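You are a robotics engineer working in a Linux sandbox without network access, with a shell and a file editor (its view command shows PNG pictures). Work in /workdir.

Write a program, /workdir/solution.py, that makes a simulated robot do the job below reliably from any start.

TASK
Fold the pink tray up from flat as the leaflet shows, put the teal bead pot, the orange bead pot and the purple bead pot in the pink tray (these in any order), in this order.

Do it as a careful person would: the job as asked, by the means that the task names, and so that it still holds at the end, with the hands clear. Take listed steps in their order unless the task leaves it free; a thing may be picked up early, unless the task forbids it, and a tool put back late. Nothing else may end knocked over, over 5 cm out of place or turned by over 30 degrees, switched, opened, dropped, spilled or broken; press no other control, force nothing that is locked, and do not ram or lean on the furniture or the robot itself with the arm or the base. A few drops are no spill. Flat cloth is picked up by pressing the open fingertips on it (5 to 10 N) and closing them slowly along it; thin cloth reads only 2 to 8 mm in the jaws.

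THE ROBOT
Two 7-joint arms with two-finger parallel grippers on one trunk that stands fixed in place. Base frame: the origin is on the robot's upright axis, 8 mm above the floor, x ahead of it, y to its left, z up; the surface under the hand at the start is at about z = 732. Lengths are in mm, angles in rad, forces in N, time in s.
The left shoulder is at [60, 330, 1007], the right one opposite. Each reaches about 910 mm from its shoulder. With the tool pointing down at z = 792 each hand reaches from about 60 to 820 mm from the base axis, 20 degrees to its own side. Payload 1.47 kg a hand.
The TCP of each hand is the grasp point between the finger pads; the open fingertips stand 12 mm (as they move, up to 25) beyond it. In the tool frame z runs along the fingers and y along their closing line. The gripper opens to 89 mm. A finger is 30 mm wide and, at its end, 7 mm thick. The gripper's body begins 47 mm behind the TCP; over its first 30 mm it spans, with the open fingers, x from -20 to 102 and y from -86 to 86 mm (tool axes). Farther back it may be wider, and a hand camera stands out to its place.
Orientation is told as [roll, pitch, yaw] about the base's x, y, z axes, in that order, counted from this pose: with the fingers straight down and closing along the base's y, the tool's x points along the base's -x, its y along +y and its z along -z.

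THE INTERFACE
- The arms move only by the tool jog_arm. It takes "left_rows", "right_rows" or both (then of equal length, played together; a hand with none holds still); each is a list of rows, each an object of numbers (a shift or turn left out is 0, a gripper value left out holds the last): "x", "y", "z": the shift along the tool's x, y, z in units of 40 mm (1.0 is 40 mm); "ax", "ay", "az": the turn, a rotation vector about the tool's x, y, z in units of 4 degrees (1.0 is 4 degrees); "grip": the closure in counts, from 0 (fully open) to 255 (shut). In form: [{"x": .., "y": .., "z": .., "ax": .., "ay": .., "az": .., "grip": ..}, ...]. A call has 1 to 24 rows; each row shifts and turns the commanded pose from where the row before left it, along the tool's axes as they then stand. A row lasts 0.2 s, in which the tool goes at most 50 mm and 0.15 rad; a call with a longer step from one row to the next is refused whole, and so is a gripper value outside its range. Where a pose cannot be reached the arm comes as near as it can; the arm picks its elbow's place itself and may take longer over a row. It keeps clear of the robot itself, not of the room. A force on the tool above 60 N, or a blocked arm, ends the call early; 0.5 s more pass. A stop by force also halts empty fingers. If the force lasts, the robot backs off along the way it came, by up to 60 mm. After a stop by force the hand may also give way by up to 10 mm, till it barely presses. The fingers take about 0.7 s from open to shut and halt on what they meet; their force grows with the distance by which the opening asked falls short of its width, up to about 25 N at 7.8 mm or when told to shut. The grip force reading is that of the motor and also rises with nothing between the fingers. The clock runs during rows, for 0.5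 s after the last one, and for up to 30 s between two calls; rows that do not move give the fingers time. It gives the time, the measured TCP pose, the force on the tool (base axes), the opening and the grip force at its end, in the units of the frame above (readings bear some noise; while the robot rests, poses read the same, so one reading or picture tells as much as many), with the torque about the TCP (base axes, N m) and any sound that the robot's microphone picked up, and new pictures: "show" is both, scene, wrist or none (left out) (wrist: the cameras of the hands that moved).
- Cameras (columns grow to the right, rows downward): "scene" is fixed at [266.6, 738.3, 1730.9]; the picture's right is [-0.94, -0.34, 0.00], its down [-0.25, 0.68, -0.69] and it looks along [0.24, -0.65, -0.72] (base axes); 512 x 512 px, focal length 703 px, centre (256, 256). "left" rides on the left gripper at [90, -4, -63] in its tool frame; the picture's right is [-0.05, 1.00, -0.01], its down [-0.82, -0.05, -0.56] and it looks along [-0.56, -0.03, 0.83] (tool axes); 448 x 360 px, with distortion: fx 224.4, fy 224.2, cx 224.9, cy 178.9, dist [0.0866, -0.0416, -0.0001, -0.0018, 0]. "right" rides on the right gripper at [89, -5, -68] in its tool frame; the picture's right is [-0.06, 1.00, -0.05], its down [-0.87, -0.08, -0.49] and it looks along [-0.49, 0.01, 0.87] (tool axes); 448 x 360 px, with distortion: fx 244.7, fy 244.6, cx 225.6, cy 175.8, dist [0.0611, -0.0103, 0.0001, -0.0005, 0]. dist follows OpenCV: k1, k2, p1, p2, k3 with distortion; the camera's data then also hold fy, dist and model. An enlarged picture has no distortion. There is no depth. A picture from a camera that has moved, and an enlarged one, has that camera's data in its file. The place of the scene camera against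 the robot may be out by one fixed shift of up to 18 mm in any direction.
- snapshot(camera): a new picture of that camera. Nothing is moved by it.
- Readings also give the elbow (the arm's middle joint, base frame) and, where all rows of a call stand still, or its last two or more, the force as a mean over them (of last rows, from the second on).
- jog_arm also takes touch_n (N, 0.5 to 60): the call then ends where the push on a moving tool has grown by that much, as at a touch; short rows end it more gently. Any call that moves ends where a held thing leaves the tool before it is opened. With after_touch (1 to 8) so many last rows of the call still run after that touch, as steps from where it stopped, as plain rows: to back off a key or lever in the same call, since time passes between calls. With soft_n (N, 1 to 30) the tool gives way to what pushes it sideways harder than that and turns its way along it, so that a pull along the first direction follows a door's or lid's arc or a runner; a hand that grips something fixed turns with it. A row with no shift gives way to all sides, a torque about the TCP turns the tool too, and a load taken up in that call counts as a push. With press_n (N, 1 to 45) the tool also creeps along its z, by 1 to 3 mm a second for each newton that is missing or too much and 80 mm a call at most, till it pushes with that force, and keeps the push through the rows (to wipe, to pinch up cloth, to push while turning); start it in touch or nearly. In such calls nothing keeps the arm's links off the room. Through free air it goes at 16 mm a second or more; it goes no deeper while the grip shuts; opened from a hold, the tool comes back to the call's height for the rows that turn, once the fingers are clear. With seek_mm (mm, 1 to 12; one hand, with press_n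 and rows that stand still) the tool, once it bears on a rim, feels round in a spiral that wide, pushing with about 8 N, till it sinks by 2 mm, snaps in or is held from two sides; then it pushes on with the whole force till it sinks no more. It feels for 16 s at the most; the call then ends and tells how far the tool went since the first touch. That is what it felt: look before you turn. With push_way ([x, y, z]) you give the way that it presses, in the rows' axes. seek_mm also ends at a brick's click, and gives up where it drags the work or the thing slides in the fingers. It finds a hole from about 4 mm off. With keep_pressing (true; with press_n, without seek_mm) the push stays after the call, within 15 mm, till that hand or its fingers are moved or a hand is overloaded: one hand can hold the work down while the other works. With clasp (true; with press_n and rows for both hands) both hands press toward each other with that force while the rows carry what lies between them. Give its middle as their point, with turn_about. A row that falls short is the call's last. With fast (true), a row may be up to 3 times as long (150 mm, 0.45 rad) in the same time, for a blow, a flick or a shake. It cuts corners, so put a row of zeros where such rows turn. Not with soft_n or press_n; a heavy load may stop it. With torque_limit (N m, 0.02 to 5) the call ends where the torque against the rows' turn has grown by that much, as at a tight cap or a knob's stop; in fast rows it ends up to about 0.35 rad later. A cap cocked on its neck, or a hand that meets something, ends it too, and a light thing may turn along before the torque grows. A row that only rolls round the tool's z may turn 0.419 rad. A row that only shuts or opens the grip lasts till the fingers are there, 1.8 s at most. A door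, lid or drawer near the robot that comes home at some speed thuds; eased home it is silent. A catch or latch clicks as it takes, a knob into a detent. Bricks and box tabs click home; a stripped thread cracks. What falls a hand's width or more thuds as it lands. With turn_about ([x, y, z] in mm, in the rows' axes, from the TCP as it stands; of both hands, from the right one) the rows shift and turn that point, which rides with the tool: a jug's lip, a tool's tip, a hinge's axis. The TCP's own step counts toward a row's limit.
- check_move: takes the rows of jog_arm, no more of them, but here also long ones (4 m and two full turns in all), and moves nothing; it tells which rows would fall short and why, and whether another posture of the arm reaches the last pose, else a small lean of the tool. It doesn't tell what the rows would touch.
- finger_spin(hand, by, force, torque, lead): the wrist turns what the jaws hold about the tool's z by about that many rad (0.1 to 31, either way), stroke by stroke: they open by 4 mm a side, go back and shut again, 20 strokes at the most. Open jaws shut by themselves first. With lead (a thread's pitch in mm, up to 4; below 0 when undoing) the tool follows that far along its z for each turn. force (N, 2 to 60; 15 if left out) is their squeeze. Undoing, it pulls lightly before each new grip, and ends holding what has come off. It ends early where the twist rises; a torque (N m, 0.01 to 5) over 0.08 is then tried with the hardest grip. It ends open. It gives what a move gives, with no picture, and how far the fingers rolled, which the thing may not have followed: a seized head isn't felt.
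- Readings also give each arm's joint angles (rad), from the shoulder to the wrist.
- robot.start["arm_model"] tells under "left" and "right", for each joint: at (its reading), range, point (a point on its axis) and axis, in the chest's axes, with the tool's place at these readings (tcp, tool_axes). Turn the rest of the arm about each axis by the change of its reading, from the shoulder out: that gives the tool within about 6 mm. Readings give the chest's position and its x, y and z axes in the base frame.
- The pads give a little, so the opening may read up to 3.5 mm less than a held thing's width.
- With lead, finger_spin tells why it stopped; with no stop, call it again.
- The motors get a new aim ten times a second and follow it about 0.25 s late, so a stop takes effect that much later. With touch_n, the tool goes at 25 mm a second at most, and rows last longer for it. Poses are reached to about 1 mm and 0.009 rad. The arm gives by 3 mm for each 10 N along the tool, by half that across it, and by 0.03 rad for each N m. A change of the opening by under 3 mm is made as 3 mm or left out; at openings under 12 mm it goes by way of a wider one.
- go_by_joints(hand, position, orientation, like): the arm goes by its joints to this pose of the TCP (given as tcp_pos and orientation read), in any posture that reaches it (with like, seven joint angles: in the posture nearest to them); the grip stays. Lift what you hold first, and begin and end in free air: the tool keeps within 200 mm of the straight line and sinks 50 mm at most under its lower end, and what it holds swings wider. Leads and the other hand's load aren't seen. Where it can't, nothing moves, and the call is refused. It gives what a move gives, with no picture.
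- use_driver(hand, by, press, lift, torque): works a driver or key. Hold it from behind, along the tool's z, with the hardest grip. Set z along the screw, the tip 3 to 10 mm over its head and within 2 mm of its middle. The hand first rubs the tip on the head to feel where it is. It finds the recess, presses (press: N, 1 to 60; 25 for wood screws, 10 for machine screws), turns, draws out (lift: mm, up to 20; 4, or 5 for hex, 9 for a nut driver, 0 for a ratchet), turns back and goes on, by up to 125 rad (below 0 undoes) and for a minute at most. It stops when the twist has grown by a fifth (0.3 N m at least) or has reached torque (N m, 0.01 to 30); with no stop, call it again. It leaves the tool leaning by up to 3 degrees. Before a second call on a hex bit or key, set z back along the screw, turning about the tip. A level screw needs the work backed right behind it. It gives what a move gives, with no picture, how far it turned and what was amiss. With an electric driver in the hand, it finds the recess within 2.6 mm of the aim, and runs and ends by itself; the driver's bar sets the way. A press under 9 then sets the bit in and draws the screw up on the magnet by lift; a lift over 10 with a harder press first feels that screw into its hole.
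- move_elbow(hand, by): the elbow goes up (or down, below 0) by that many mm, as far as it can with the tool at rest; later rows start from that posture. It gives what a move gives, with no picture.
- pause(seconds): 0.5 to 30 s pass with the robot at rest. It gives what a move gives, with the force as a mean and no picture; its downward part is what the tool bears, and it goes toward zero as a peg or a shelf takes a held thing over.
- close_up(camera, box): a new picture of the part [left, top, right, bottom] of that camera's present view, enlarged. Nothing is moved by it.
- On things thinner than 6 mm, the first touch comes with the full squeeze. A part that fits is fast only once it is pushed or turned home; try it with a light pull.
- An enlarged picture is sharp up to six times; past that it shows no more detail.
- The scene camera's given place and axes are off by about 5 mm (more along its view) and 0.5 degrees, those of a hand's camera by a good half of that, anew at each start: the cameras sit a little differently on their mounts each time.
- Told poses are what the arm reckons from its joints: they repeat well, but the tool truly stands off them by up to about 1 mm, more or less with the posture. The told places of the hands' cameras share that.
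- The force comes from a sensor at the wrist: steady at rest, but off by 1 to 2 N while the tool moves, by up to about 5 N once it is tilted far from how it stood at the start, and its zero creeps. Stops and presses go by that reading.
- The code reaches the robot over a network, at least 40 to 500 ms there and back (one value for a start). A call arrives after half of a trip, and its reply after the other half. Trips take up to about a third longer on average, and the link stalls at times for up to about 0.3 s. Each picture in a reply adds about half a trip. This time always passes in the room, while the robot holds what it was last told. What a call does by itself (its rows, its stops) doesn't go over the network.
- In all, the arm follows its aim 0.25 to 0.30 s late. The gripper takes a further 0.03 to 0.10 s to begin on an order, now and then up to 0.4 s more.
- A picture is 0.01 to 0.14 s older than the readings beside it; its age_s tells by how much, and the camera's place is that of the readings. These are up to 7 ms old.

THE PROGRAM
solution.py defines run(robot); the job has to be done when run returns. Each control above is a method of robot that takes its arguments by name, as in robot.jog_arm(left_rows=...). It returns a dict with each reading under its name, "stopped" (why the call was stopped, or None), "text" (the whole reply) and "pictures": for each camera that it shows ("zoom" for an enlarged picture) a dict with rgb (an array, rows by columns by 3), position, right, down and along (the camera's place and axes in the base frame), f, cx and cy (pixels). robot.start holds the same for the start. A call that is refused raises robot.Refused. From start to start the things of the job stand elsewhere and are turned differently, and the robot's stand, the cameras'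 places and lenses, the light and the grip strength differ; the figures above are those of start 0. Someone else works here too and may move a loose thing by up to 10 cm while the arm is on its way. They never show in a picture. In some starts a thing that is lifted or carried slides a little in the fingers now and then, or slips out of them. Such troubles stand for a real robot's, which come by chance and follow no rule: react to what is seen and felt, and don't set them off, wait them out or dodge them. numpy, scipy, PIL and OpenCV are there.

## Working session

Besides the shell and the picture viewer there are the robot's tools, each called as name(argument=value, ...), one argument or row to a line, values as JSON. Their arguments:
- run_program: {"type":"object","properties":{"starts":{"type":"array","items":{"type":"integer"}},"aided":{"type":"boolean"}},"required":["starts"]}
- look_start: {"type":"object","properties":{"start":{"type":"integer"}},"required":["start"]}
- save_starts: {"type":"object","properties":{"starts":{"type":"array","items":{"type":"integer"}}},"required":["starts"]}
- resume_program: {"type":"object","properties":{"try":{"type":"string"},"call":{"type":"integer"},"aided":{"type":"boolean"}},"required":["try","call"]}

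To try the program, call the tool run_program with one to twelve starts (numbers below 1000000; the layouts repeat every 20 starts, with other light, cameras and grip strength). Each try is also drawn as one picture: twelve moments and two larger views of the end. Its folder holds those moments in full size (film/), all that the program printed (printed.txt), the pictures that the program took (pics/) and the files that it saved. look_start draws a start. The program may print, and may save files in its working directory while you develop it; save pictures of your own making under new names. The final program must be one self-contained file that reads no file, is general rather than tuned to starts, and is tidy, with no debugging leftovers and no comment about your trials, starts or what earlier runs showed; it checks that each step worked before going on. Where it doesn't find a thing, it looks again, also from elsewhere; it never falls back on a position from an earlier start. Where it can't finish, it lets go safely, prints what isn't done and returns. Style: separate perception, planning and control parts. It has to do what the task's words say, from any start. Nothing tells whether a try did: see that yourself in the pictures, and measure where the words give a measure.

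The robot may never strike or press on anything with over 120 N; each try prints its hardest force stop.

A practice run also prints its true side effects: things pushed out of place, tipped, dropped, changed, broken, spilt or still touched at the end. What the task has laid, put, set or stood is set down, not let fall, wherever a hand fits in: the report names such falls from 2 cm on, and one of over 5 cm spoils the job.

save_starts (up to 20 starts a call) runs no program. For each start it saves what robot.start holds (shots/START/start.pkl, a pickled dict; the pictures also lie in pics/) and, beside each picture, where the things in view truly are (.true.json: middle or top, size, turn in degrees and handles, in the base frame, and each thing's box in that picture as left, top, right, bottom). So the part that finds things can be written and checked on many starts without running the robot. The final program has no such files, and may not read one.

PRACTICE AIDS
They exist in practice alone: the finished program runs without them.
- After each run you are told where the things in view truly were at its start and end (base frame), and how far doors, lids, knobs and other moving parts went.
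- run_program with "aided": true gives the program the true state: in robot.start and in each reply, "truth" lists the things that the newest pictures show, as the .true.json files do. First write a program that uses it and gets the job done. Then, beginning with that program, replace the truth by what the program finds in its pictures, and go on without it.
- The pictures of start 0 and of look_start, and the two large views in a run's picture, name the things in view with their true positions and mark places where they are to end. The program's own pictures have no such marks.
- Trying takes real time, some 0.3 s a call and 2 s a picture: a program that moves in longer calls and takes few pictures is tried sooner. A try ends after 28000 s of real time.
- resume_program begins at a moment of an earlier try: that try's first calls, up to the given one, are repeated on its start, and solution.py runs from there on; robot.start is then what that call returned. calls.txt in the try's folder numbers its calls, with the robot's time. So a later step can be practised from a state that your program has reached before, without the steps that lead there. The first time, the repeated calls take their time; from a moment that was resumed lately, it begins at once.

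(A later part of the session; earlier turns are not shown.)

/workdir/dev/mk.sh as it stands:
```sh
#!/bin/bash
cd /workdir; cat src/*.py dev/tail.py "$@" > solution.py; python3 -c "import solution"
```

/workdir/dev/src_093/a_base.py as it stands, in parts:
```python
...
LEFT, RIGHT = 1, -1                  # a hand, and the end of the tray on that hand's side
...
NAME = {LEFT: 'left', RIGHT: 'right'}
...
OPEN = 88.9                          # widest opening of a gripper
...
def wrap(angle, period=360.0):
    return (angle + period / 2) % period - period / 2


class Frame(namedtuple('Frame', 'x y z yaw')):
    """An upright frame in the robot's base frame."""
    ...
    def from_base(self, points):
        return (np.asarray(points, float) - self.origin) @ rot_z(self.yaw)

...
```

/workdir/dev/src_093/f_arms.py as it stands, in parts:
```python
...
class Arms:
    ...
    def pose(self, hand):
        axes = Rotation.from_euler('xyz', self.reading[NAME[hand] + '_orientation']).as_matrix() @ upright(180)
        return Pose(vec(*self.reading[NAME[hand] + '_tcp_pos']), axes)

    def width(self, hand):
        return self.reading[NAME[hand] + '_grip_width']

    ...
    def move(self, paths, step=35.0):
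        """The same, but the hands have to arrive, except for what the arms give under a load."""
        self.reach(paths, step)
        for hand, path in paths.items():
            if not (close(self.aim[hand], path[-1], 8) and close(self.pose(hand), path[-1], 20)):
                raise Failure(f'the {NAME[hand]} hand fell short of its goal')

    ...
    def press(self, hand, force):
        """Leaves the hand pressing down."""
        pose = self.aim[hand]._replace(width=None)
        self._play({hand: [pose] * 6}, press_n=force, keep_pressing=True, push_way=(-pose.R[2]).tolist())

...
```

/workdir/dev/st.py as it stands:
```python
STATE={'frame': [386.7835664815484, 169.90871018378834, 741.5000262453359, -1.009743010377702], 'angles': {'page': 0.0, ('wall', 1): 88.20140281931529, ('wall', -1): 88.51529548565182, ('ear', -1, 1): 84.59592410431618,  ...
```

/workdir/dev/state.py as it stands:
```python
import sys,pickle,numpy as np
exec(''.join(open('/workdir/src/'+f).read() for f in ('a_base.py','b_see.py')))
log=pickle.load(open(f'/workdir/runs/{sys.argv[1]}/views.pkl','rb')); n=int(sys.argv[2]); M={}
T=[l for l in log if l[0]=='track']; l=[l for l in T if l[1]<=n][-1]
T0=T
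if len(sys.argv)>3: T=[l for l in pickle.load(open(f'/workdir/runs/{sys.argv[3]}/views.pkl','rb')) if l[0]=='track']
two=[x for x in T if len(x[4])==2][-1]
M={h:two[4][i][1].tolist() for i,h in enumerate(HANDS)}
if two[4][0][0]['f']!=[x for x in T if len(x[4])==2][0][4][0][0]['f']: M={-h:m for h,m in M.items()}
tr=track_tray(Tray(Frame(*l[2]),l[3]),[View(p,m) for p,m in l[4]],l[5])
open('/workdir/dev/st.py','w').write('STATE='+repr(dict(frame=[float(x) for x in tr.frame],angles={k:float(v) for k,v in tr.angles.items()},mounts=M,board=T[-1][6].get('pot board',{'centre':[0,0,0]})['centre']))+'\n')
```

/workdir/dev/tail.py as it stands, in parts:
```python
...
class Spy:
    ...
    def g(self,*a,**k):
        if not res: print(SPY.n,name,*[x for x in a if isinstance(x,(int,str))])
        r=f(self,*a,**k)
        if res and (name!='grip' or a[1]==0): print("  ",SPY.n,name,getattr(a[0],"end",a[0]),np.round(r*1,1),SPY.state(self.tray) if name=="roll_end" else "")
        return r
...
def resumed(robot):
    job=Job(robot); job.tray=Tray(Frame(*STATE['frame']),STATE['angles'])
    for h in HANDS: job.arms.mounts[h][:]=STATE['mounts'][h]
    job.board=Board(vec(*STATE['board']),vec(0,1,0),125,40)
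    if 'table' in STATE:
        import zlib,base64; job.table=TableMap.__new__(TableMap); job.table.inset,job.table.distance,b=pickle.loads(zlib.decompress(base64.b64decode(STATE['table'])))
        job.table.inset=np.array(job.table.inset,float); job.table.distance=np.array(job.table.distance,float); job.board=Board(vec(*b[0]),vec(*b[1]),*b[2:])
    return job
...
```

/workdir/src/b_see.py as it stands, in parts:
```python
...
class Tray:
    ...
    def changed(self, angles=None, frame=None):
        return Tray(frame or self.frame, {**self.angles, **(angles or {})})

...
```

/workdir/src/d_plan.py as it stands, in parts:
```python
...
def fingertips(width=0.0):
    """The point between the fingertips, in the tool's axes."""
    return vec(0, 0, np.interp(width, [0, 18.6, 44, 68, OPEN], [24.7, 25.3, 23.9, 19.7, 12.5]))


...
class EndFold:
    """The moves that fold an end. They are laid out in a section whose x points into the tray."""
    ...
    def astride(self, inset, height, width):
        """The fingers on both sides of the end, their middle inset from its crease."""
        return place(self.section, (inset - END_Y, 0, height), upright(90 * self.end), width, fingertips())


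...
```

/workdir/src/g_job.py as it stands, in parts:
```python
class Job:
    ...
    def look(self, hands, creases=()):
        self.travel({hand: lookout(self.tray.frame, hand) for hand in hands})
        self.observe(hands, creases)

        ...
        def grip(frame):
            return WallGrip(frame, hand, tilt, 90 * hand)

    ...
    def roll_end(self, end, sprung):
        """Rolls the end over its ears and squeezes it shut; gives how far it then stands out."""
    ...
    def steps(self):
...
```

```bash
cd /workdir && for s in 1031 1136; do echo == $s; grep -v '^ *$' runs/095_start$s/printed.txt | sed -n '/raise_end -1/,$p' | cut -c1-170; done; echo; grep -v '^ *$' runs/095_start1136/printed.txt | sed -n '1,/raise_end -1/p' | cut -c1-130
```

```text
== 1031
171 raise_end -1
   173 see [414.8 210.7   0.4] 1.00 oR-1 | err[-0.2 -0.3  0.4] efL74 efR75 enL76 enR75 wf85 wn64
   184 see [414.8 212.    0.3] 0.99 oR38 | err[-0.2  1.   0.3] efL74 efR81 enL75 enR75 wf86 wn64
184 raise_end 1
184 take_wall -1 6
   186 see [414.9 212.    0.3] 0.99 wn65 wf86 | err[-0.1  1.   0.3] efL74 efR81 enL75 enR75 wf86 wn64
   191 grip -1 2.0 
   199 see [416.  211.8   0.4] 0.99 oL2 | err[1.  0.8 0.4] efL74 efR74 enL75 enR80 oR34 wf72 wn86
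   210 see [417.4 211.7   0.9] 0.96 oL40 | err[ 2.4 -0.3  0.9] efL74 efR74 enL81 enR75 oR23 wf68 wn86
210 square_walls
   212 see [414.9 211.6  -0. ] 0.96 wn87 wf66 | err[-0.1 -0.4 -0. ] efL74 efR74 enL81 enR75 oR23 wf68 wn86
      217 err[-0.1 -0.4 -0. ] efL74 enL81 oL38 wf68 wn86 F [-0.2 -0.2 -0.3]
   218 feel_level 1 9.4 
      220 err[-0.1  0.6 -0. ] efL87 enL84 oL38 wf85 wn86 F [1.1 1.7 4.6]
      222 err[-0.1  0.6 -0. ] efL88 enL84 oL38 wf85 wn86 F [0.5 0.9 6.9]
   228 see [414.6 209.9   0.3] 0.98 wn88 wf87 | err[-0.4 -1.1  0.3] efL88 efR74 enL83 enR76 oL38 wf86 wn87
AT 228
   230 see [414.4 210.3   0.3] 1.00 oR21 | err[-0.6 -0.7  0.3] efL88 efR75 enL83 enR76 oL38 wf86 wn87
      235 err[-0.6 -0.7  0.3] efR90 enR90 iR4 oR90 tR5 wf88 F [ 1.1 -0.9  0.6]
      237 err[-0.6 -0.7  0.3] efL94 enL89 oL37 wf92 F [-0.7  1.5 15.2]
FAILED 237 KeyError('left_ft_force') ['main', 'g', 'roll_end', '_bend', 'bend_rim', '_push']
[420.7 304.2 788.9] [-0.1  0.   0.2  2.6  0.   0.5  1.6] [414.6 106.1 818.1] [ 0.9  0.5 -0.   1.8  0.   0.8  0.9]
ELBOW (-441, 4)
== 1136
231 raise_end -1
   233 see [508.  123.4   0.7] 0.99 oR-0 | err[ 1.  -0.6 -0.3] efL74 efR75 enL77 enR75 wf86 wn64
   244 see [508.2 124.6   1.2] 0.98 oR40 | err[0.2 0.6 0.2] efL74 efR82 enL77 enR75 wf86 wn64
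244 raise_end 1
244 take_wall -1 6
   246 see [509.2 124.8   0.7] 0.97 wn63 wf87 | err[ 1.2  0.8 -0.3] efL74 efR82 enL77 enR75 wf86 wn64
   251 grip -1 1.9 
   259 see [509.8 124.2   0.9] 0.97 oL3 | err[ 0.8  0.2 -0.1] efL74 efR75 enL77 enR78 oR31 wf70 wn85
   270 see [510.5 124.    1.1] 0.95 oL39 | err[ 1.5 -0.   0.1] efL74 efR75 enL80 enR75 oR25 wf67 wn85
270 square_walls
   272 see [508.6 123.6   0.4] 0.95 wn87 wf65 | err[-0.4 -0.4 -0.6] efL74 efR75 enL80 enR75 oR25 wf67 wn85
      277 err[-0.4 -0.4 -0.6] efL74 enL80 oL37 wn85 F [-0.1 -0.4  0. ]
   278 feel_level 1 9.3 
      280 err[-0.4  0.6 -0.6] efL88 enL81 oL36 wf85 wn86 F [1.5 1.1 4.1]
      282 err[-0.4  0.6 -0.6] efL89 enL81 oL36 wf86 wn86 F [0.5 1.6 6.7]
   288 see [509.7 122.1   1. ] 0.98 wn88 wf87 | err[ 0.7 -0.9  0. ] efL90 efR75 enL82 enR76 oL36 wf86 wn86
AT 288
   290 see [509.4 122.6   1. ] 0.99 oR24 | err[ 0.4 -0.4  0. ] efL90 efR75 enL82 enR76 oL36 wf86 wn86
      295 err[ 0.4 -0.4  0. ] efR90 enR90 iR5 oR90 tR7 wf88 F [ 0.4 -1.   0.3]
      297 err[ 0.4 -0.4  0. ] efL96 enL87 oL32 wf92 F [-1.6  2.3 13.6]
FAILED 297 KeyError('left_ft_force') ['main', 'g', 'roll_end', '_bend', 'bend_rim', '_push']
[512.4 216.1 796. ] [ 0.1  0.3  0.2  2.3 -0.1  0.6  1.9] [511.5  17.5 825.2] [ 0.6  0.5  0.   1.8 -0.   0.8  0.6]
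ELBOW (-438, 4)

   11 see [615.1  18.9 -24.2] 0.97  | err[ 1.1 -2.1  0.8] 
   14 feel_level 1 28.4 
14 survey
   32 see [612.   20.1 -24.8] 0.98  | err[-2.  -0.9  0.2] 
   32 see [614.2  21.7 -24.7] 0.91  | err[0.2 0.7 0.3] 
   32 see [614.2  21.1 -24.8] 0.98  | err[0.2 0.1 0.2] 
   32 see [614.5  21.9 -24.8] 0.95  | err[0.5 0.9 0.2] 
   32 see [614.3  21.5 -24.8] 0.99  | err[0.3 0.5 0.2] 
   32 see [614.5  21.7 -24.8] 0.96  | err[0.5 0.7 0.2] 
   32 see [614.4  21.2 -24.7] 0.99  | err[0.4 0.2 0.3] 
   32 board (array([ 535.1, -240.9]), array([-0.1,  1. ]), 132, 42) [536.0, -242.0, 747.0]
32 free_blank
32 slide_blank
   38 see [614.2  22.2 -24.9] 0.95  | err[0.2 1.2 0.1] 
   41 feel_level -1 6.7 
   43 feel_level 1 6.4 
   51 see [608.2  99.4 -24.4] 0.96  | err[0.2 0.4 0.6] 
   62 board (array([ 535. , -176.7]), array([-0.1,  1. ]), 131, 40) [535.0, -177.0, 747.0]
   68 feel_level 1 6.5 
   78 see [608.3  99.  -24.6] 1.00  | err[ 0.3 -0.   0.4] 
   89 board (array([ 536.8, -237.8]), array([-0.1,  1. ]), 131, 40) [537.0, -239.0, 746.0]
89 slide_blank
   95 see [608.2  99.8 -24.8] 0.99  | err[0.2 0.8 0.2] 
   98 feel_level -1 6.6 
   100 feel_level 1 6.8 
   109 see [553.8 123.5   0.6] 1.00  | err[-0.2 -0.5 -0.4] 
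109 turn_page
   115 see [553.9 121.2   0.3] 1.00  | err[-0.1 -2.8 -0.7] 
   118 feel_level 1 6.7 
   121 feel_level -1 6.4 
   132 see [567.  121.3   0.8] 0.98 p30 | err[-7.  -1.7 -0.2] wf28
   137 grip -1 1.9 
143 crease_wall -1 90 105
145 take_wall 1 22
   149 see [507.5 122.2   1. ] 1.00 wn85 wf30 | err[ 0.5  0.2 -0. ] wf30 wn85
   154 grip 1 1.9 
159 crease_wall 1 60 136
161 take_wall -1 22
   163 see [506.2 124.1   0.2] 0.98 wn54 wf86 | err[ 1.2 -0.9  0.2] wf86 wn53
   168 grip -1 1.9 
173 crease_wall -1 80 136
   183 see [507.1 124.    0.6] 0.99 wn70 wf70 | err[ 0.1 -0.   0.6] wf70
183 fold_ears 1
183 take_wall -1 6
   185 see [507.4 123.4   0.5] 0.99 wn70 wf70 | err[ 0.4 -0.6  0.5] wf70
   189 see [508.  123.2   0.6] 0.99  | err[ 1.  -0.8  0.6] wn70
   193 grip -1 1.9 
   196 see [507.6 125.    0.9] 0.99 wf70 enL0 efL0 | err[-0.4  1.  -0.1] wf70 wn86
   206 see [508.2 124.    0.7] 0.99 wf64 enL86 efL80 | err[ 0.2 -0.  -0.3] efL74 enL77 wf65 wn86
206 fold_ears -1
206 take_wall 1 6
   208 see [507.8 123.7   0.7] 0.99 wn86 wf64 | err[-0.2 -0.3 -0.3] efL74 enL77 wf65 wn86
   213 grip 1 1.9 
   221 see [507.9 123.3   0.6] 0.98 wn69 enR1 efR0 | err[ 0.9 -0.7 -0.4] efL74 enL77 wf86 wn70
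   231 see [508.3 123.2   0.7] 0.99 wn68 enR85 efR86 | err[ 1.3 -0.8 -0.3] efL74 efR75 enL77 enR75 wf86 wn64
231 raise_end -1
```

```bash
cd /workdir && python dev/state.py 095_start1031 230 && cp dev/st.py dev/st1031.py && python dev/state.py 095_start1136 290 && cp dev/st.py dev/st1136.py && cat dev/st1031.py && cat > dev/pk.py <<'E'
def fine(job,end):
    SPY.snapshot(camera=NAME[end]); T=SPY.T; t=T.get('pink tray'); flip=-1 if abs(wrap(t['yaw']+90))>90 else 1
    side='left' if end*flip>0 else 'right'; g=lambda k:('%.1f'%T[k]['now'] if k in T and T[k]['n']==SPY.n else '-')
    a=job.arms; tip=job.tray.frame.from_base(a.pose(end).p+a.pose(end).R@fingertips())
    return 'o t i '+' '.join(g(f'pink tray {side} {k}') for k in ('outer wall','wall top','inner wall'))+' w '+g('pink tray front wall')+' '+g('pink tray back wall')+f" c{job.tray.frame.from_base(t['centre'])[:2]} tip{tip} wd{a.width(end)} F{np.array(a.reading[NAME[end]+'_ft_force'])}"
def watch(job,end):
    pl=job.arms._play
    def play(steps,**k):
        r=pl(steps,**k)
        if any(steps.values()):
            who=[f.name for f in traceback.extract_stack() if hasattr(Job,f.name)][-1:]
            print('   ',SPY.n,*who,fine(job,end))
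        return r
    job.arms._play=play
E
cat > dev/x21.py <<'E'
def main(robot):
    job=resumed(robot); job.look([RIGHT],[('outer',RIGHT)]); watch(job,RIGHT)
    job.roll_end(RIGHT,False)
E
dev/mk.sh dev/st1031.py dev/pk.py dev/x21.py
```

```text
STATE={'frame': [414.40497829170846, 210.33630495813404, 733.0000458922326, 0.3283568867709641], 'angles': {'page': 0.0, ('wall', 1): 87.18661169416605, ('wall', -1): 88.29875074307957, ('ear', -1, 1): 85.28870762703218, ('ear', 1, 1): 80.10423922370417, ('ear', -1, -1): 81.84166323282602, ('ear', 1, -1): 86.65372284759631, ('outer', -1): 21.003322176013732, ('outer', 1): 40.04618505463816, ('roll', -1): 0.0}, 'mounts': {-1: [1.8827736945478077, 2.031357062493101, -2.7831995100880342, -0.0713155546261342, -0.33026075433788254, -0.025986746987087018], 1: [0.3295211448727912, -0.647570283052314, 1.914748338324046, -0.3681454868678445, 0.3242635041680141, -0.024393090273386098]}, 'board': [453.0, -138.0, 738.0]}
```

resume_program(
  try="094_start1031",
  call=225,
  aided=true,
)

```text
start 1031: the program ran to its end; ended at 440 s after 42 calls; force stops 0; side effects: gift tray left front ear is still touched; gift tray left back ear is still touched; picture: runs/096_start1031/film.png
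truly, at the start (base frame, mm): pink tray middle [445.0, 198.0, 733.0], turned -85.0 degrees; bead pot middle [393.0, -86.0, 763.0], turned -40.0 degrees; pink tray inside top [449.0, 198.0, 734.0], turned -85.0 degrees; bead pot middle [446.0, -138.0, 763.0], turned 85.0 degrees; bead pot middle [517.0, -174.0, 763.0], turned 85.0 degrees; pot board middle [453.0, -138.0, 738.0], turned -127.0 degrees; pink tray left outer wall middle [435.0, 316.0, 733.0], turned to 0.0 degrees (shut 90.0, open 0.0); pink tray back wall middle [527.0, 205.0, 733.0], turned to -0.0 degrees (shut 90.0, open 0.0); pink tray left back ear middle [514.0, 323.0, 733.0], turned to 0.0 degrees (shut 90.0, open 0.0); pink tray left wall top middle [433.0, 342.0, 733.0], turned to -0.0 degrees (shut 90.0, open 0.0); pink tray left inner wall middle [430.0, 366.0, 733.0], turned to -0.0 degrees (shut 90.0, open 0.0); pink tray front wall middle [364.0, 191.0, 733.0], turned to -0.0 degrees (shut 90.0, open 0.0); pink tray left front ear middle [355.0, 309.0, 733.0], turned to -0.0 degrees (shut 90.0, open 0.0); gift tray leaflet middle [719.0, 204.0, 864.0], turned -82.0 degrees; bottle of distilled water middle [572.0, -363.0, 827.0], turned 2.0 degrees; pink tray right inner wall middle [460.0, 29.0, 733.0], turned to -0.0 degrees (shut 90.0, open 0.0)
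truly, at the end (base frame, mm): pink tray middle [414.0, 210.0, 733.0], turned -89.0 degrees; bead pot middle [393.0, -86.0, 763.0], turned -40.0 degrees; pink tray inside top [418.0, 210.0, 734.0], turned -89.0 degrees; pink tray left back ear middle [447.0, 307.0, 756.0], turned to 82.3 degrees (shut 90.0, open 0.0); pink tray left outer wall middle [412.0, 326.0, 745.0], turned to 32.0 degrees (shut 90.0, open 0.0); pink tray left wall top middle [412.0, 347.0, 758.0], turned to 1.3 degrees (shut 90.0, open 0.0); pink tray left front ear middle [378.0, 306.0, 755.0], turned to 82.2 degrees (shut 90.0, open 0.0); pink tray right wall top middle [415.0, 116.0, 779.0], turned to 81.4 degrees (shut 90.0, open 0.0); pink tray left inner wall middle [411.0, 368.0, 773.0], turned to 1.3 degrees (shut 90.0, open 0.0); pink tray right inner wall middle [415.0, 119.0, 757.0], turned to 97.6 degrees (shut 90.0, open 0.0); pink tray right outer wall middle [415.0, 114.0, 756.0], turned to 89.4 degrees (shut 90.0, open 0.0); pink tray right back ear middle [450.0, 117.0, 756.0], turned to 89.5 degrees (shut 90.0, open 0.0); pink tray right front ear middle [381.0, 116.0, 755.0], turned to 89.5 degrees (shut 90.0, open 0.0); pink tray back wall middle [474.0, 211.0, 756.0], turned to 85.2 degrees (shut 90.0, open 0.0); pink tray front wall middle [354.0, 209.0, 756.0], turned to 87.1 degrees (shut 90.0, open 0.0); pot board middle [453.0, -138.0, 738.0], turned -127.0 degrees
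truly, parts that move: pink tray left outer wall turns from 90 (shut) to 0 (open) degrees: 0 at the start, 0 to 39.2 on the way, 32 at the end; pink tray back wall turns from 90 (shut) to 0 (open) degrees: -0 at the start, -0 to 136 on the way, 85.2 at the end; pink tray left back ear turns from 90 (shut) to 0 (open) degrees: 0 at the start, -0.2 to 120.4 on the way, 82.3 at the end; pink tray left wall top turns from 90 (shut) to 0 (open) degrees: -0 at the start, -0 to 7.7 on the way, 1.3 at the end; pink tray left inner wall turns from 90 (shut) to 0 (open) degrees: -0 at the start, -0 to 7 on the way, 1.3 at the end; pink tray front wall turns from 90 (shut) to 0 (open) degrees: -0 at the start, -0 to 135.4 on the way, 87.1 at the end; pink tray left front ear turns from 90 (shut) to 0 (open) degrees: -0 at the start, -0.1 to 121.2 on the way, 82.2 at the end; pink tray right inner wall turns from 90 (shut) to 0 (open) degrees: -0 at the start, -0 to 105.3 on the way, 97.6 at the end
```

```bash
cd /workdir && grep -v '^ *$' runs/096_start1031/printed.txt | cut -c1-170; P=runs/094_start1031/pics; for n in 287 301; do cat $P/${n}_right.json | cut -c1-60; echo; done; cat runs/096_start1031/pics/$(ls runs/096_start1031/pics | grep json | tail -1) | cut -c1-60
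```

```text
   2 see [412.9 210.1   0.9] 1.00 oR22 | err[-0.1 -0.9 -0.1] efL87 efR75 enL82 enR76 oL37 wf86 wn87
    3 travel o t i - 1.3 1.3 w 86.7 86.5 c[0.1 0.9] tip[   0.1 -139.9  156.6] wd88.7 F[0.2 0.1 0.4]
   5 see [412.8 209.7   0.8] 1.00 oR22 | err[-0.2 -1.3 -0.2] efL87 efR75 enL82 enR76 oL37 wf86 wn87
    6 travel o t i - 1.3 1.3 w 86.7 86.5 c[0.2 1.3] tip[   0.3 -139.6  157. ] wd88.7 F[0.1 0.1 0.3]
    9 travel o t i 21.1 1.3 1.3 w 86.9 86.5 c[0.2 1.3] tip[  -1.2 -208.4   76. ] wd0.0 F[0.1 0.2 0.9]
    11 roll_end o t i 90.5 6.3 4.7 w - 88.1 c[0.2 1.3] tip[   0.8 -103.6   61. ] wd0.0 F[ 1.  -0.8  1.2]
    13 bend_rim o t i 90.5 5.7 4.6 w - 91.8 c[0.2 1.3] tip[   0.6 -103.8   61. ] wd0.0 F[ 0.4 -0.8  0.6]
    15 bend_rim o t i 90.5 67.5 9.4 w - 91.8 c[0.2 1.3] tip[  0.7 -95.   50.7] wd19.6 F[-0.4 -0.8  3.7]
  STOP 17 stopped in row 6 (left hand): the held thing left the tool; the commanded pose is now the measured one
    18 bend_rim o t i 90.5 66.8 7.6 w - 87.1 c[0.2 1.3] tip[  1.  -94.8  51.4] wd19.6 F[ 0. -1.  3.]
    20 bend_rim o t i 89.8 62.1 3.2 w - 86.5 c[0.2 1.3] tip[  0.1 -94.4  54.7] wd20.1 F[ 0.4 -0.6  0.5]
    22 roll_down o t i 90.5 103.5 55.8 w - 86.5 c[0.2 1.3] tip[  1.2 -87.   19.9] wd15.6 F[-0.7  1.3  7.1]
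    24 squeeze_end o t i 89.4 100.9 60.7 w - 86.5 c[0.2 1.3] tip[  1.5 -87.8  19.8] wd14.5 F[-2.7 -2.2 10.2]
    26 squeeze_end o t i 88.9 99.9 56.6 w - 86.4 c[0.2 1.3] tip[  1.1 -87.4  19.7] wd18.4 F[0.2 1.5 0.2]
    28 squeeze_end o t i 89.1 100.6 61.0 w - 86.4 c[0.2 0.3] tip[  1.  -87.4   9.3] wd18.4 F[0.8 1.7 1.6]
    30 squeeze_end o t i 89.7 75.1 105.3 w - 85.2 c[1.2 0.3] tip[  1.6 -93.    8.6] wd6.5 F[ 0.7 -1.4  3.5]
    32 squeeze_end o t i 89.7 75.2 105.2 w - 85.2 c[1.2 0.3] tip[  1.6 -92.9   8.6] wd6.5 F[ 1.  -1.2  3.7]
   33 grip -1 6.5 
    34 squeeze_end o t i 89.9 75.2 105.2 w - 85.2 c[1.2 0.3] tip[  1.6 -92.8   8.6] wd6.5 F[-2.5 -5.1 12.8]
    36 squeeze_end o t i 89.4 79.7 99.3 w - 85.2 c[1.2 0.3] tip[  1.4 -93.    8.6] wd18.4 F[0.7 0.4 0.5]
    38 roll_end o t i 89.4 80.6 98.4 w - 85.2 c[1.2 0.3] tip[  1.4 -93.    8.7] wd88.7 F[0.6 0.4 0.5]
    40 roll_end o t i 89.4 81.4 97.6 w - 85.2 c[1.2 0.3] tip[  0.8 -89.5  78.6] wd0.0 F[ 0.5 -0.1  0.7]
   42 roll_end -1 0.0 err[-1.2 -0.3 -0.2] efL82 efR90 enL82 enR90 iR98 oL32 oR89 tR81 wf85
ELBOW (-409, 8)
{"position": [506.7, 112.7, 903.1], "right": [0.0248, -0.998

{"position": [505.7, 113.0, 900.0], "right": [0.0266, -0.998

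{"position": [506.2, 114.3, 903.8], "right": [0.0257, -0.998
```

```bash
cd /workdir && cat > dev/x21.py <<'E'
def main(robot):
    job=resumed(robot); a=job.arms; end=RIGHT
    job.tray=job.tray.changed(frame=Frame(413,211,733,0.8)); fold=EndFold(job.tray.frame,end)
    a.aim[end]=fold.astride(5.7,12,18)
    print(fine(job,end)); watch(job,end)
    a.move({end: [fold.astride(7, 5, 18)]}, step=3)
    a.move({end: [fold.astride(inset, 5, 0) for inset in (6, 4.5, 3, 3)]})
    a.grip(end,0)
    a.move({end: [fold.astride(3, 0, 0)]}, step=2)
    a.grip(end,18); print(a.reading['text'][:0]); a.grip(end,OPEN)
E
dev/mk.sh dev/st1031.py dev/pk.py dev/x21.py; cat > dev/p.sh <<'E'
#!/bin/bash
cd /workdir; d=$(ls -d runs/* | tail -1); echo $d; grep -v '^ *$' $d/printed.txt | cut -c1-${1:-170}
E
chmod +x dev/p.sh
```

```text
(no output)
```

resume_program(
  try="094_start1031",
  call=239,
  aided=true,
)

```text
start 1031: the program ran to its end; ended at 435 s after 13 calls; force stops 0; side effects: gift tray left front ear is still touched; gift tray left back ear is still touched; picture: runs/097_start1031/film.png
truly, at the start (base frame, mm): pink tray middle [445.0, 198.0, 733.0], turned -85.0 degrees; bead pot middle [393.0, -86.0, 763.0], turned -40.0 degrees; pink tray inside top [449.0, 198.0, 734.0], turned -85.0 degrees; bead pot middle [446.0, -138.0, 763.0], turned 85.0 degrees; bead pot middle [517.0, -174.0, 763.0], turned 85.0 degrees; pot board middle [453.0, -138.0, 738.0], turned -127.0 degrees; pink tray left outer wall middle [435.0, 316.0, 733.0], turned to 0.0 degrees (shut 90.0, open 0.0); pink tray back wall middle [527.0, 205.0, 733.0], turned to -0.0 degrees (shut 90.0, open 0.0); pink tray left back ear middle [514.0, 323.0, 733.0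], turned to 0.0 degrees (shut 90.0, open 0.0); pink tray left wall top middle [433.0, 342.0, 733.0], turned to -0.0 degrees (shut 90.0, open 0.0); pink tray left inner wall middle [430.0, 366.0, 733.0], turned to -0.0 degrees (shut 90.0, open 0.0); pink tray front wall middle [364.0, 191.0, 733.0], turned to -0.0 degrees (shut 90.0, open 0.0); pink tray left front ear middle [355.0, 309.0, 733.0], turned to -0.0 degrees (shut 90.0, open 0.0); gift tray leaflet middle [719.0, 204.0, 864.0], turned -82.0 degrees; bottle of distilled water middle [572.0, -363.0, 827.0], turned 2.0 degrees; pink tray right inner wall middle [460.0, 29.0, 733.0], turned to -0.0 degrees (shut 90.0, open 0.0)
truly, at the end (base frame, mm): pink tray middle [413.0, 210.0, 733.0], turned -89.0 degrees; pink tray inside top [417.0, 211.0, 734.0], turned -89.0 degrees; pink tray right inner wall middle [414.0, 110.0, 778.0], turned to 60.9 degrees (shut 90.0, open 0.0); pink tray right outer wall middle [415.0, 100.0, 751.0], turned to 51.9 degrees (shut 90.0, open 0.0); pink tray right wall top middle [415.0, 87.0, 771.0], turned to 54.8 degrees (shut 90.0, open 0.0); pink tray right back ear middle [447.0, 117.0, 754.0], turned to 88.5 degrees (shut 90.0, open 0.0); pink tray right front ear middle [382.0, 116.0, 753.0], turned to 89.5 degrees (shut 90.0, open 0.0); pink tray left back ear middle [445.0, 305.0, 754.0], turned to 87.9 degrees (shut 90.0, open 0.0); pink tray left outer wall middle [412.0, 325.0, 746.0], turned to 34.1 degrees (shut 90.0, open 0.0); pink tray left wall top middle [412.0, 346.0, 760.0], turned to 1.3 degrees (shut 90.0, open 0.0); pink tray left front ear middle [380.0, 304.0, 753.0], turned to 88.9 degrees (shut 90.0, open 0.0); pink tray left inner wall middle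 [412.0, 366.0, 775.0], turned to 1.3 degrees (shut 90.0, open 0.0); pink tray back wall middle [471.0, 211.0, 756.0], turned to 91.1 degrees (shut 90.0, open 0.0); pink tray front wall middle [356.0, 210.0, 756.0], turned to 91.8 degrees (shut 90.0, open 0.0); pot board middle [453.0, -138.0, 738.0], turned -127.0 degrees; gift tray leaflet middle [719.0, 204.0, 864.0], turned -82.0 degrees
truly, parts that move: pink tray left outer wall turns from 90 (shut) to 0 (open) degrees: 0 at the start, 0 to 37 on the way, 34.1 at the end; pink tray back wall turns from 90 (shut) to 0 (open) degrees: -0 at the start, -0 to 91.8 on the way, 91.1 at the end; pink tray left back ear turns from 90 (shut) to 0 (open) degrees: 0 at the start, 0 to 94.4 on the way, 87.9 at the end; pink tray left wall top turns from 90 (shut) to 0 (open) degrees: -0 at the start, -0 to 1.3 on the way, 1.3 at the end; pink tray left inner wall turns from 90 (shut) to 0 (open) degrees: -0 at the start, -0 to 1.4 on the way, 1.3 at the end; pink tray front wall turns from 90 (shut) to 0 (open) degrees: -0 at the start, -0 to 91.8 on the way, 91.8 at the end; pink tray left front ear turns from 90 (shut) to 0 (open) degrees: -0 at the start, -0 to 88.9 on the way, 88.9 at the end; pink tray right inner wall turns from 90 (shut) to 0 (open) degrees: -0 at the start, -0 to 107.3 on the way, 60.9 at the end
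```

```bash
cd /workdir && dev/p.sh
```

```text
runs/097_start1031
o t i 88.8 91.9 67.9 w 91.7 90.8 c[0. 0.] tip[  0.5 -89.5  17.5] wd18.9 F[-0.4  0.9  0.5]
    2 o t i 89.0 94.0 70.0 w 91.7 90.7 c[0. 0.] tip[  1.4 -89.2   8.5] wd18.9 F[0.3 1.4 2.3]
    4 o t i 89.8 73.1 107.3 w 91.8 91.1 c[0. 0.] tip[  1.1 -93.7   8.4] wd6.5 F[1.1 0.3 3.2]
    6 o t i 89.8 73.1 107.3 w 91.8 91.1 c[0. 0.] tip[  1.1 -93.7   8.4] wd6.5 F[1.1 0.5 3.5]
   7 grip -1 6.5 
    8 o t i 89.8 73.1 107.2 w 91.8 91.1 c[0. 0.] tip[  1.1 -93.7   8.4] wd6.5 F[-2.  -3.9 12.8]
    10 o t i 89.1 73.3 97.6 w 91.8 91.1 c[-0. -1.] tip[  0.6 -93.7   8.3] wd18.4 F[0.4 0.7 0.5]
    12 o t i 51.9 54.8 60.9 w 91.8 91.1 c[-0. -1.] tip[  0.9 -94.    8.6] wd88.7 F[0.8 0.2 0.4]
ELBOW (-270, 4)
```

```bash
cd /workdir && cat > dev/x21.py <<'E'
def main(robot):
    job=resumed(robot); a=job.arms; end=RIGHT
    job.tray=job.tray.changed(frame=Frame(413,211,733,0.8)); fold=EndFold(job.tray.frame,end)
    a.aim[end]=fold.astride(5.7,15.4,18)
    print(fine(job,end),a.reading['left_ft_force']); watch(job,end)
    a.move({end: [fold.astride(7, 9, 18)]}, step=3)
    a.move({end: [fold.astride(inset, 9, 0) for inset in (6, 4.5, 3, 3)]})
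    for f in (15,25,32,38,44): a.press(end,f)
    a.grip(end,18); a.grip(end,OPEN); print(a.reading['left_ft_force'])
E
dev/mk.sh dev/st1031.py dev/pk.py dev/x21.py
```

```text
(no output)
```

resume_program(
  try="094_start1031",
  call=239,
  aided=true,
)

```text
start 1031: the program ran to its end; ended at 443 s after 19 calls; force stops 0; side effects: gift tray left front ear is still touched; gift tray left back ear is still touched; picture: runs/098_start1031/film.png
truly, at the start (base frame, mm): pink tray middle [445.0, 198.0, 733.0], turned -85.0 degrees; bead pot middle [393.0, -86.0, 763.0], turned -40.0 degrees; pink tray inside top [449.0, 198.0, 734.0], turned -85.0 degrees; bead pot middle [446.0, -138.0, 763.0], turned 85.0 degrees; bead pot middle [517.0, -174.0, 763.0], turned 85.0 degrees; pot board middle [453.0, -138.0, 738.0], turned -127.0 degrees; pink tray left outer wall middle [435.0, 316.0, 733.0], turned to 0.0 degrees (shut 90.0, open 0.0); pink tray back wall middle [527.0, 205.0, 733.0], turned to -0.0 degrees (shut 90.0, open 0.0); pink tray left back ear middle [514.0, 323.0, 733.0], turned to 0.0 degrees (shut 90.0, open 0.0); pink tray left wall top middle [433.0, 342.0, 733.0], turned to -0.0 degrees (shut 90.0, open 0.0); pink tray left inner wall middle [430.0, 366.0, 733.0], turned to -0.0 degrees (shut 90.0, open 0.0); pink tray front wall middle [364.0, 191.0, 733.0], turned to -0.0 degrees (shut 90.0, open 0.0); pink tray left front ear middle [355.0, 309.0, 733.0], turned to -0.0 degrees (shut 90.0, open 0.0); gift tray leaflet middle [719.0, 204.0, 864.0], turned -82.0 degrees; bottle of distilled water middle [572.0, -363.0, 827.0], turned 2.0 degrees; pink tray right inner wall middle [460.0, 29.0, 733.0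], turned to -0.0 degrees (shut 90.0, open 0.0)
truly, at the end (base frame, mm): pink tray middle [413.0, 211.0, 733.0], turned -89.0 degrees; pink tray inside top [417.0, 211.0, 734.0], turned -89.0 degrees; pink tray right inner wall middle [415.0, 120.0, 756.0], turned to 91.3 degrees (shut 90.0, open 0.0); pink tray right outer wall middle [415.0, 115.0, 756.0], turned to 89.5 degrees (shut 90.0, open 0.0); pink tray right wall top middle [415.0, 118.0, 779.0], turned to 89.3 degrees (shut 90.0, open 0.0); pink tray right back ear middle [447.0, 118.0, 754.0], turned to 89.5 degrees (shut 90.0, open 0.0); pink tray left back ear middle [445.0, 306.0, 754.0], turned to 88.1 degrees (shut 90.0, open 0.0); pink tray left outer wall middle [412.0, 326.0, 746.0], turned to 34.3 degrees (shut 90.0, open 0.0); pink tray left wall top middle [412.0, 347.0, 760.0], turned to 1.3 degrees (shut 90.0, open 0.0); pink tray left front ear middle [380.0, 305.0, 753.0], turned to 88.6 degrees (shut 90.0, open 0.0); pink tray left inner wall middle [411.0, 367.0, 775.0], turned to 1.3 degrees (shut 90.0, open 0.0); pink tray back wall middle [471.0, 212.0, 756.0], turned to 91.3 degrees (shut 90.0, open 0.0); pink tray front wall middle [356.0, 211.0, 756.0], turned to 91.7 degrees (shut 90.0, open 0.0); pot board middle [453.0, -138.0, 738.0], turned -127.0 degrees; gift tray leaflet middle [719.0, 204.0, 864.0], turned -82.0 degrees; steel bench block middle [669.0, 587.0, 745.0], turned -91.0 degrees
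truly, parts that move: pink tray left outer wall turns from 90 (shut) to 0 (open) degrees: 0 at the start, 0 to 34.4 on the way, 34.3 at the end; pink tray back wall turns from 90 (shut) to 0 (open) degrees: -0 at the start, -0 to 91.3 on the way, 91.3 at the end; pink tray left back ear turns from 90 (shut) to 0 (open) degrees: 0 at the start, 0 to 88.1 on the way, 88.1 at the end; pink tray left wall top turns from 90 (shut) to 0 (open) degrees: -0 at the start, -0 to 1.3 on the way, 1.3 at the end; pink tray left inner wall turns from 90 (shut) to 0 (open) degrees: -0 at the start, -0 to 1.4 on the way, 1.3 at the end; pink tray front wall turns from 90 (shut) to 0 (open) degrees: -0 at the start, -0 to 91.8 on the way, 91.7 at the end; pink tray left front ear turns from 90 (shut) to 0 (open) degrees: -0 at the start, -0 to 88.6 on the way, 88.6 at the end; pink tray right inner wall turns from 90 (shut) to 0 (open) degrees: -0 at the start, -0 to 107.2 on the way, 91.3 at the end
```

```bash
cd /workdir && dev/p.sh
```

```text
runs/098_start1031
o t i 88.8 91.9 67.9 w 91.7 90.8 c[0. 0.] tip[  0.5 -89.5  17.5] wd18.9 F[-0.4  0.9  0.5] [-0.4, -0.5, 11.1]
    2 o t i 89.0 94.0 70.3 w 91.7 90.8 c[0. 0.] tip[  1.3 -89.4   9.2] wd18.9 F[0.1 1.8 2.5]
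    4 o t i 89.8 73.2 107.2 w 91.8 91.1 c[0. 0.] tip[  1.3 -93.    9.4] wd6.5 F[2.  2.2 2.3]
    6 o t i 89.8 73.3 107.1 w 91.8 91.2 c[0. 0.] tip[  1.3 -93.    9.4] wd6.5 F[-2.6 -2.  14.8]
    8 o t i 89.8 73.7 106.7 w 91.8 91.2 c[0. 0.] tip[  1.3 -93.    9.4] wd6.5 F[-6.3 -6.5 24.2]
    10 o t i 90.0 76.2 104.2 w 91.7 91.2 c[0. 0.] tip[  1.4 -92.9   9.2] wd6.5 F[-8.3 -9.3 31.1]
    12 o t i 90.0 87.2 93.5 w 91.7 91.2 c[0. 0.] tip[  1.6 -92.8   8.1] wd6.5 F[-10.6 -12.6  37.2]
  SOUND 14 heard: click, click
    14 o t i 89.9 89.1 91.5 w 91.7 91.2 c[0. 0.] tip[  3.6 -92.6   0.8] wd6.5 F[ -8.7 -13.3  40.7]
    16 o t i 89.7 89.3 91.3 w 91.7 91.2 c[0. 0.] tip[  3.7 -89.7  -1.3] wd20.4 F[-5.6 -6.3 36. ]
    18 o t i 89.5 89.3 91.3 w 91.7 91.3 c[0. 0.] tip[  3.8 -90.8  -0.2] wd88.7 F[ 0.1 -0.4  0.3]
[-0.1, 0.6, 10.8]
ELBOW (-270, 4)
```

```bash
cd /workdir && sed -i "s/wd{a.width(end)} F/wd{a.width(end)} g{a.reading[NAME[end]+'_finger_force']} F/" dev/pk.py && cat > dev/x21.py <<'E'
def main(robot):
    job=resumed(robot); a=job.arms; end=RIGHT
    job.tray=job.tray.changed(frame=Frame(413,211,733,0.8)); fold=EndFold(job.tray.frame,end)
    a.aim[end]=fold.astride(5.7,15.4,18)
    watch(job,end)
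    a.move({end: [fold.astride(7, 9, 18)]}, step=3)
    a.move({end: [fold.astride(inset, 9, 7.3) for inset in (6, 4.5, 3, 3)]})
    for w in (7.0,6.6,6.3,5.9,5.6,6.3): a.grip(end,w)
    for f in (6,10,15,22): a.press(end,f)
    a.grip(end,18); a.grip(end,OPEN); print(a.reading['left_ft_force'])
E
dev/mk.sh dev/st1031.py dev/pk.py dev/x21.py
```

```text
(no output)
```

resume_program(
  try="094_start1031",
  call=239,
  aided=true,
)

```text
start 1031: the program ran to its end; ended at 450 s after 29 calls; force stops 0; side effects: gift tray left front ear is still touched; gift tray left back ear is still touched; picture: runs/099_start1031/film.png
truly, at the start (base frame, mm): pink tray middle [445.0, 198.0, 733.0], turned -85.0 degrees; bead pot middle [393.0, -86.0, 763.0], turned -40.0 degrees; pink tray inside top [449.0, 198.0, 734.0], turned -85.0 degrees; bead pot middle [446.0, -138.0, 763.0], turned 85.0 degrees; bead pot middle [517.0, -174.0, 763.0], turned 85.0 degrees; pot board middle [453.0, -138.0, 738.0], turned -127.0 degrees; pink tray left outer wall middle [435.0, 316.0, 733.0], turned to 0.0 degrees (shut 90.0, open 0.0); pink tray back wall middle [527.0, 205.0, 733.0], turned to -0.0 degrees (shut 90.0, open 0.0); pink tray left back ear middle [514.0, 323.0, 733.0], turned to 0.0 degrees (shut 90.0, open 0.0); pink tray left wall top middle [433.0, 342.0, 733.0], turned to -0.0 degrees (shut 90.0, open 0.0); pink tray left inner wall middle [430.0, 366.0, 733.0], turned to -0.0 degrees (shut 90.0, open 0.0); pink tray front wall middle [364.0, 191.0, 733.0], turned to -0.0 degrees (shut 90.0, open 0.0); pink tray left front ear middle [355.0, 309.0, 733.0], turned to -0.0 degrees (shut 90.0, open 0.0); gift tray leaflet middle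 [719.0, 204.0, 864.0], turned -82.0 degrees; bottle of distilled water middle [572.0, -363.0, 827.0], turned 2.0 degrees; pink tray right inner wall middle [460.0, 29.0, 733.0], turned to -0.0 degrees (shut 90.0, open 0.0)
truly, at the end (base frame, mm): pink tray middle [413.0, 213.0, 733.0], turned -89.0 degrees; pink tray inside top [417.0, 213.0, 734.0], turned -89.0 degrees; pink tray right inner wall middle [414.0, 122.0, 756.0], turned to 92.2 degrees (shut 90.0, open 0.0); pink tray right outer wall middle [415.0, 117.0, 756.0], turned to 89.4 degrees (shut 90.0, open 0.0); pink tray right wall top middle [415.0, 119.0, 779.0], turned to 86.8 degrees (shut 90.0, open 0.0); pink tray right back ear middle [450.0, 120.0, 757.0], turned to 89.4 degrees (shut 90.0, open 0.0); pink tray left back ear middle [446.0, 310.0, 757.0], turned to 82.9 degrees (shut 90.0, open 0.0); pink tray left outer wall middle [410.0, 327.0, 746.0], turned to 34.3 degrees (shut 90.0, open 0.0); pink tray left wall top middle [410.0, 348.0, 760.0], turned to 1.3 degrees (shut 90.0, open 0.0); pink tray left front ear middle [377.0, 306.0, 755.0], turned to 88.8 degrees (shut 90.0, open 0.0); pink tray left inner wall middle [410.0, 368.0, 775.0], turned to 1.3 degrees (shut 90.0, open 0.0); pink tray back wall middle [473.0, 214.0, 756.0], turned to 84.2 degrees (shut 90.0, open 0.0); pink tray front wall middle [353.0, 211.0, 756.0], turned to 87.4 degrees (shut 90.0, open 0.0); pot board middle [453.0, -138.0, 738.0], turned -127.0 degrees; gift tray leaflet middle [719.0, 204.0, 864.0], turned -82.0 degrees; steel bench block middle [669.0, 587.0, 745.0], turned -91.0 degrees
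truly, parts that move: pink tray left outer wall turns from 90 (shut) to 0 (open) degrees: 0 at the start, 0 to 34.4 on the way, 34.3 at the end; pink tray back wall turns from 90 (shut) to 0 (open) degrees: -0 at the start, -0 to 90.8 on the way, 84.2 at the end; pink tray left back ear turns from 90 (shut) to 0 (open) degrees: 0 at the start, 0 to 87.6 on the way, 82.9 at the end; pink tray left wall top turns from 90 (shut) to 0 (open) degrees: -0 at the start, -0 to 1.3 on the way, 1.3 at the end; pink tray left inner wall turns from 90 (shut) to 0 (open) degrees: -0 at the start, -0 to 1.4 on the way, 1.3 at the end; pink tray front wall turns from 90 (shut) to 0 (open) degrees: -0 at the start, -0 to 91.8 on the way, 87.4 at the end; pink tray left front ear turns from 90 (shut) to 0 (open) degrees: -0 at the start, -0 to 89.5 on the way, 88.8 at the end; pink tray right inner wall turns from 90 (shut) to 0 (open) degrees: -0 at the start, -0 to 105.4 on the way, 92.2 at the end
```

```bash
cd /workdir && dev/p.sh
```

```text
runs/099_start1031
    1 o t i 89.0 94.3 70.0 w 91.7 90.8 c[0. 0.] tip[  0.8 -89.6   9.7] wd18.9 g1.1 F[0.1 1.3 3.5]
    3 o t i 89.7 75.1 105.3 w 91.7 90.8 c[0. 0.] tip[  0.5 -93.1   8.6] wd7.7 g2.6 F[0.6 3.2 0.2]
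  STOP 5 stopped in row 1 (right hand): the held thing left the tool; the commanded pose is now the measured one
    6 o t i 89.5 82.0 97.7 w 91.3 88.8 c[0. 0.] tip[ -0.1 -93.2   8.4] wd7.1 g1.8 F[ 0.7 -1.5  0.4]
    8 o t i 89.5 82.1 97.7 w 91.3 88.8 c[0. 0.] tip[ -0.1 -93.    8.5] wd7.1 g1.6 F[ 0.6 -1.5  0.3]
    10 o t i 89.5 82.1 97.7 w 91.3 88.8 c[0. 0.] tip[ -0.1 -92.9   8.4] wd7.1 g1.5 F[ 0.7 -1.5  0.2]
    12 o t i 89.5 82.2 97.7 w 91.3 88.8 c[0. 0.] tip[ -0.1 -92.8   8.4] wd6.8 g1.3 F[ 0.8 -1.3  0.3]
    14 o t i 89.5 82.2 97.7 w 91.3 88.8 c[0. 0.] tip[ -0.1 -92.8   8.4] wd6.8 g1.7 F[ 0.8 -0.9  0.3]
    16 o t i 89.5 82.3 97.7 w 91.3 88.8 c[0. 0.] tip[ -0.1 -92.8   8.4] wd6.8 g1.3 F[ 1.  -0.9  0.2]
    18 o t i 89.5 86.9 93.6 w 87.6 84.4 c[0. 1.] tip[  0.  -92.3   2.3] wd6.5 g2.1 F[-0.2 -1.1  3.2]
    20 o t i 89.5 87.4 93.1 w 87.6 84.3 c[0. 1.] tip[ -0.1 -91.9   0.7] wd6.5 g2.2 F[-1.6 -3.9 11. ]
    22 o t i 89.6 87.4 93.1 w 87.6 84.3 c[0. 1.] tip[ -0.1 -91.6   0.5] wd6.8 g3.5 F[-3.2 -5.9 14.7]
    24 o t i 89.7 87.4 93.1 w 87.4 84.3 c[0. 2.] tip[  0.3 -90.8   0.3] wd8.0 g5.4 F[-5.9 -8.  21.9]
    26 o t i 89.4 86.8 92.3 w 87.4 84.2 c[0. 2.] tip[  0.3 -88.7  -0.9] wd18.9 g0.6 F[-3.7 -2.8 17.4]
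    28 o t i 89.4 86.8 92.2 w 87.4 84.2 c[0. 2.] tip[  1.1 -90.4   0.1] wd88.4 g0.1 F[0.6 0.1 0.2]
[-0.2, 0.5, 3.4]
ELBOW (-270, 5)
```

```bash
cd /workdir && cat > dev/x21.py <<'E'
def main(robot):
    job=resumed(robot); a=job.arms; end=RIGHT
    job.tray=job.tray.changed(frame=Frame(413,211,733,0.8)); fold=EndFold(job.tray.frame,end)
    a.aim[end]=fold.astride(5.7,15.4,18)
    for first,w in ((0,6),(6,6),(5,5),(4,4),(2.5,2.5),(0,5),(0,6.5)):
        a.move({end: [fold.astride(7, 8, 18)]}, step=3)
        a.move({end: [fold.astride(inset, 8, first) for inset in (6, 4.5, 3, 3)]})
        a.grip(end,w); print(first,w,fine(job,end))
        a.move({end: [fold.astride(3, 3, w)]}, step=2); print('      ',fine(job,end))
        a.grip(end,18)
    a.grip(end,OPEN); print(fine(job,end),a.reading['left_ft_force'])
E
dev/mk.sh dev/st1031.py dev/pk.py dev/x21.py
```

```text
(no output)
```

resume_program(
  try="094_start1031",
  call=239,
  aided=true,
)

```text
start 1031: the program ran to its end; ended at 482 s after 53 calls; force stops 0; side effects: gift tray left front ear is still touched; gift tray left back ear is still touched; picture: runs/100_start1031/film.png
truly, at the start (base frame, mm): pink tray middle [445.0, 198.0, 733.0], turned -85.0 degrees; bead pot middle [393.0, -86.0, 763.0], turned -40.0 degrees; pink tray inside top [449.0, 198.0, 734.0], turned -85.0 degrees; bead pot middle [446.0, -138.0, 763.0], turned 85.0 degrees; bead pot middle [517.0, -174.0, 763.0], turned 85.0 degrees; pot board middle [453.0, -138.0, 738.0], turned -127.0 degrees; pink tray left outer wall middle [435.0, 316.0, 733.0], turned to 0.0 degrees (shut 90.0, open 0.0); pink tray back wall middle [527.0, 205.0, 733.0], turned to -0.0 degrees (shut 90.0, open 0.0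); pink tray left back ear middle [514.0, 323.0, 733.0], turned to 0.0 degrees (shut 90.0, open 0.0); pink tray left wall top middle [433.0, 342.0, 733.0], turned to -0.0 degrees (shut 90.0, open 0.0); pink tray left inner wall middle [430.0, 366.0, 733.0], turned to -0.0 degrees (shut 90.0, open 0.0); pink tray front wall middle [364.0, 191.0, 733.0], turned to -0.0 degrees (shut 90.0, open 0.0); pink tray left front ear middle [355.0, 309.0, 733.0], turned to -0.0 degrees (shut 90.0, open 0.0); gift tray leaflet middle [719.0, 204.0, 864.0], turned -82.0 degrees; bottle of distilled water middle [572.0, -363.0, 827.0], turned 2.0 degrees; pink tray right inner wall middle [460.0, 29.0, 733.0], turned to -0.0 degrees (shut 90.0, open 0.0)
truly, at the end (base frame, mm): pink tray middle [413.0, 210.0, 733.0], turned -89.0 degrees; pink tray inside top [417.0, 211.0, 734.0], turned -89.0 degrees; pink tray right inner wall middle [415.0, 120.0, 757.0], turned to 93.7 degrees (shut 90.0, open 0.0); pink tray right outer wall middle [415.0, 114.0, 756.0], turned to 89.4 degrees (shut 90.0, open 0.0); pink tray right wall top middle [415.0, 117.0, 779.0], turned to 85.4 degrees (shut 90.0, open 0.0); pink tray right back ear middle [451.0, 118.0, 757.0], turned to 89.4 degrees (shut 90.0, open 0.0); pink tray left back ear middle [447.0, 311.0, 757.0], turned to 76.2 degrees (shut 90.0, open 0.0); pink tray left outer wall middle [411.0, 326.0, 745.0], turned to 30.9 degrees (shut 90.0, open 0.0); pink tray left front ear middle [377.0, 307.0, 756.0], turned to 80.6 degrees (shut 90.0, open 0.0); pink tray left wall top middle [410.0, 348.0, 758.0], turned to 1.3 degrees (shut 90.0, open 0.0); pink tray left inner wall middle [410.0, 369.0, 771.0], turned to 1.3 degrees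 (shut 90.0, open 0.0); pink tray front wall middle [354.0, 209.0, 756.0], turned to 86.8 degrees (shut 90.0, open 0.0); pink tray back wall middle [474.0, 212.0, 756.0], turned to 84.1 degrees (shut 90.0, open 0.0); pot board middle [453.0, -138.0, 738.0], turned -127.0 degrees; gift tray leaflet middle [719.0, 204.0, 864.0], turned -82.0 degrees; steel bench block middle [669.0, 587.0, 745.0], turned -91.0 degrees
truly, parts that move: pink tray left outer wall turns from 90 (shut) to 0 (open) degrees: 0 at the start, 0 to 34.4 on the way, 30.9 at the end; pink tray back wall turns from 90 (shut) to 0 (open) degrees: -0 at the start, -0 to 91.2 on the way, 84.1 at the end; pink tray left back ear turns from 90 (shut) to 0 (open) degrees: 0 at the start, 0 to 87.9 on the way, 76.2 at the end; pink tray left wall top turns from 90 (shut) to 0 (open) degrees: -0 at the start, -0 to 1.3 on the way, 1.3 at the end; pink tray left inner wall turns from 90 (shut) to 0 (open) degrees: -0 at the start, -0 to 1.4 on the way, 1.3 at the end; pink tray front wall turns from 90 (shut) to 0 (open) degrees: -0 at the start, -0 to 91.8 on the way, 86.8 at the end; pink tray left front ear turns from 90 (shut) to 0 (open) degrees: -0 at the start, -0 to 88.6 on the way, 80.6 at the end; pink tray right inner wall turns from 90 (shut) to 0 (open) degrees: -0 at the start, -0 to 106.9 on the way, 93.7 at the end
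```

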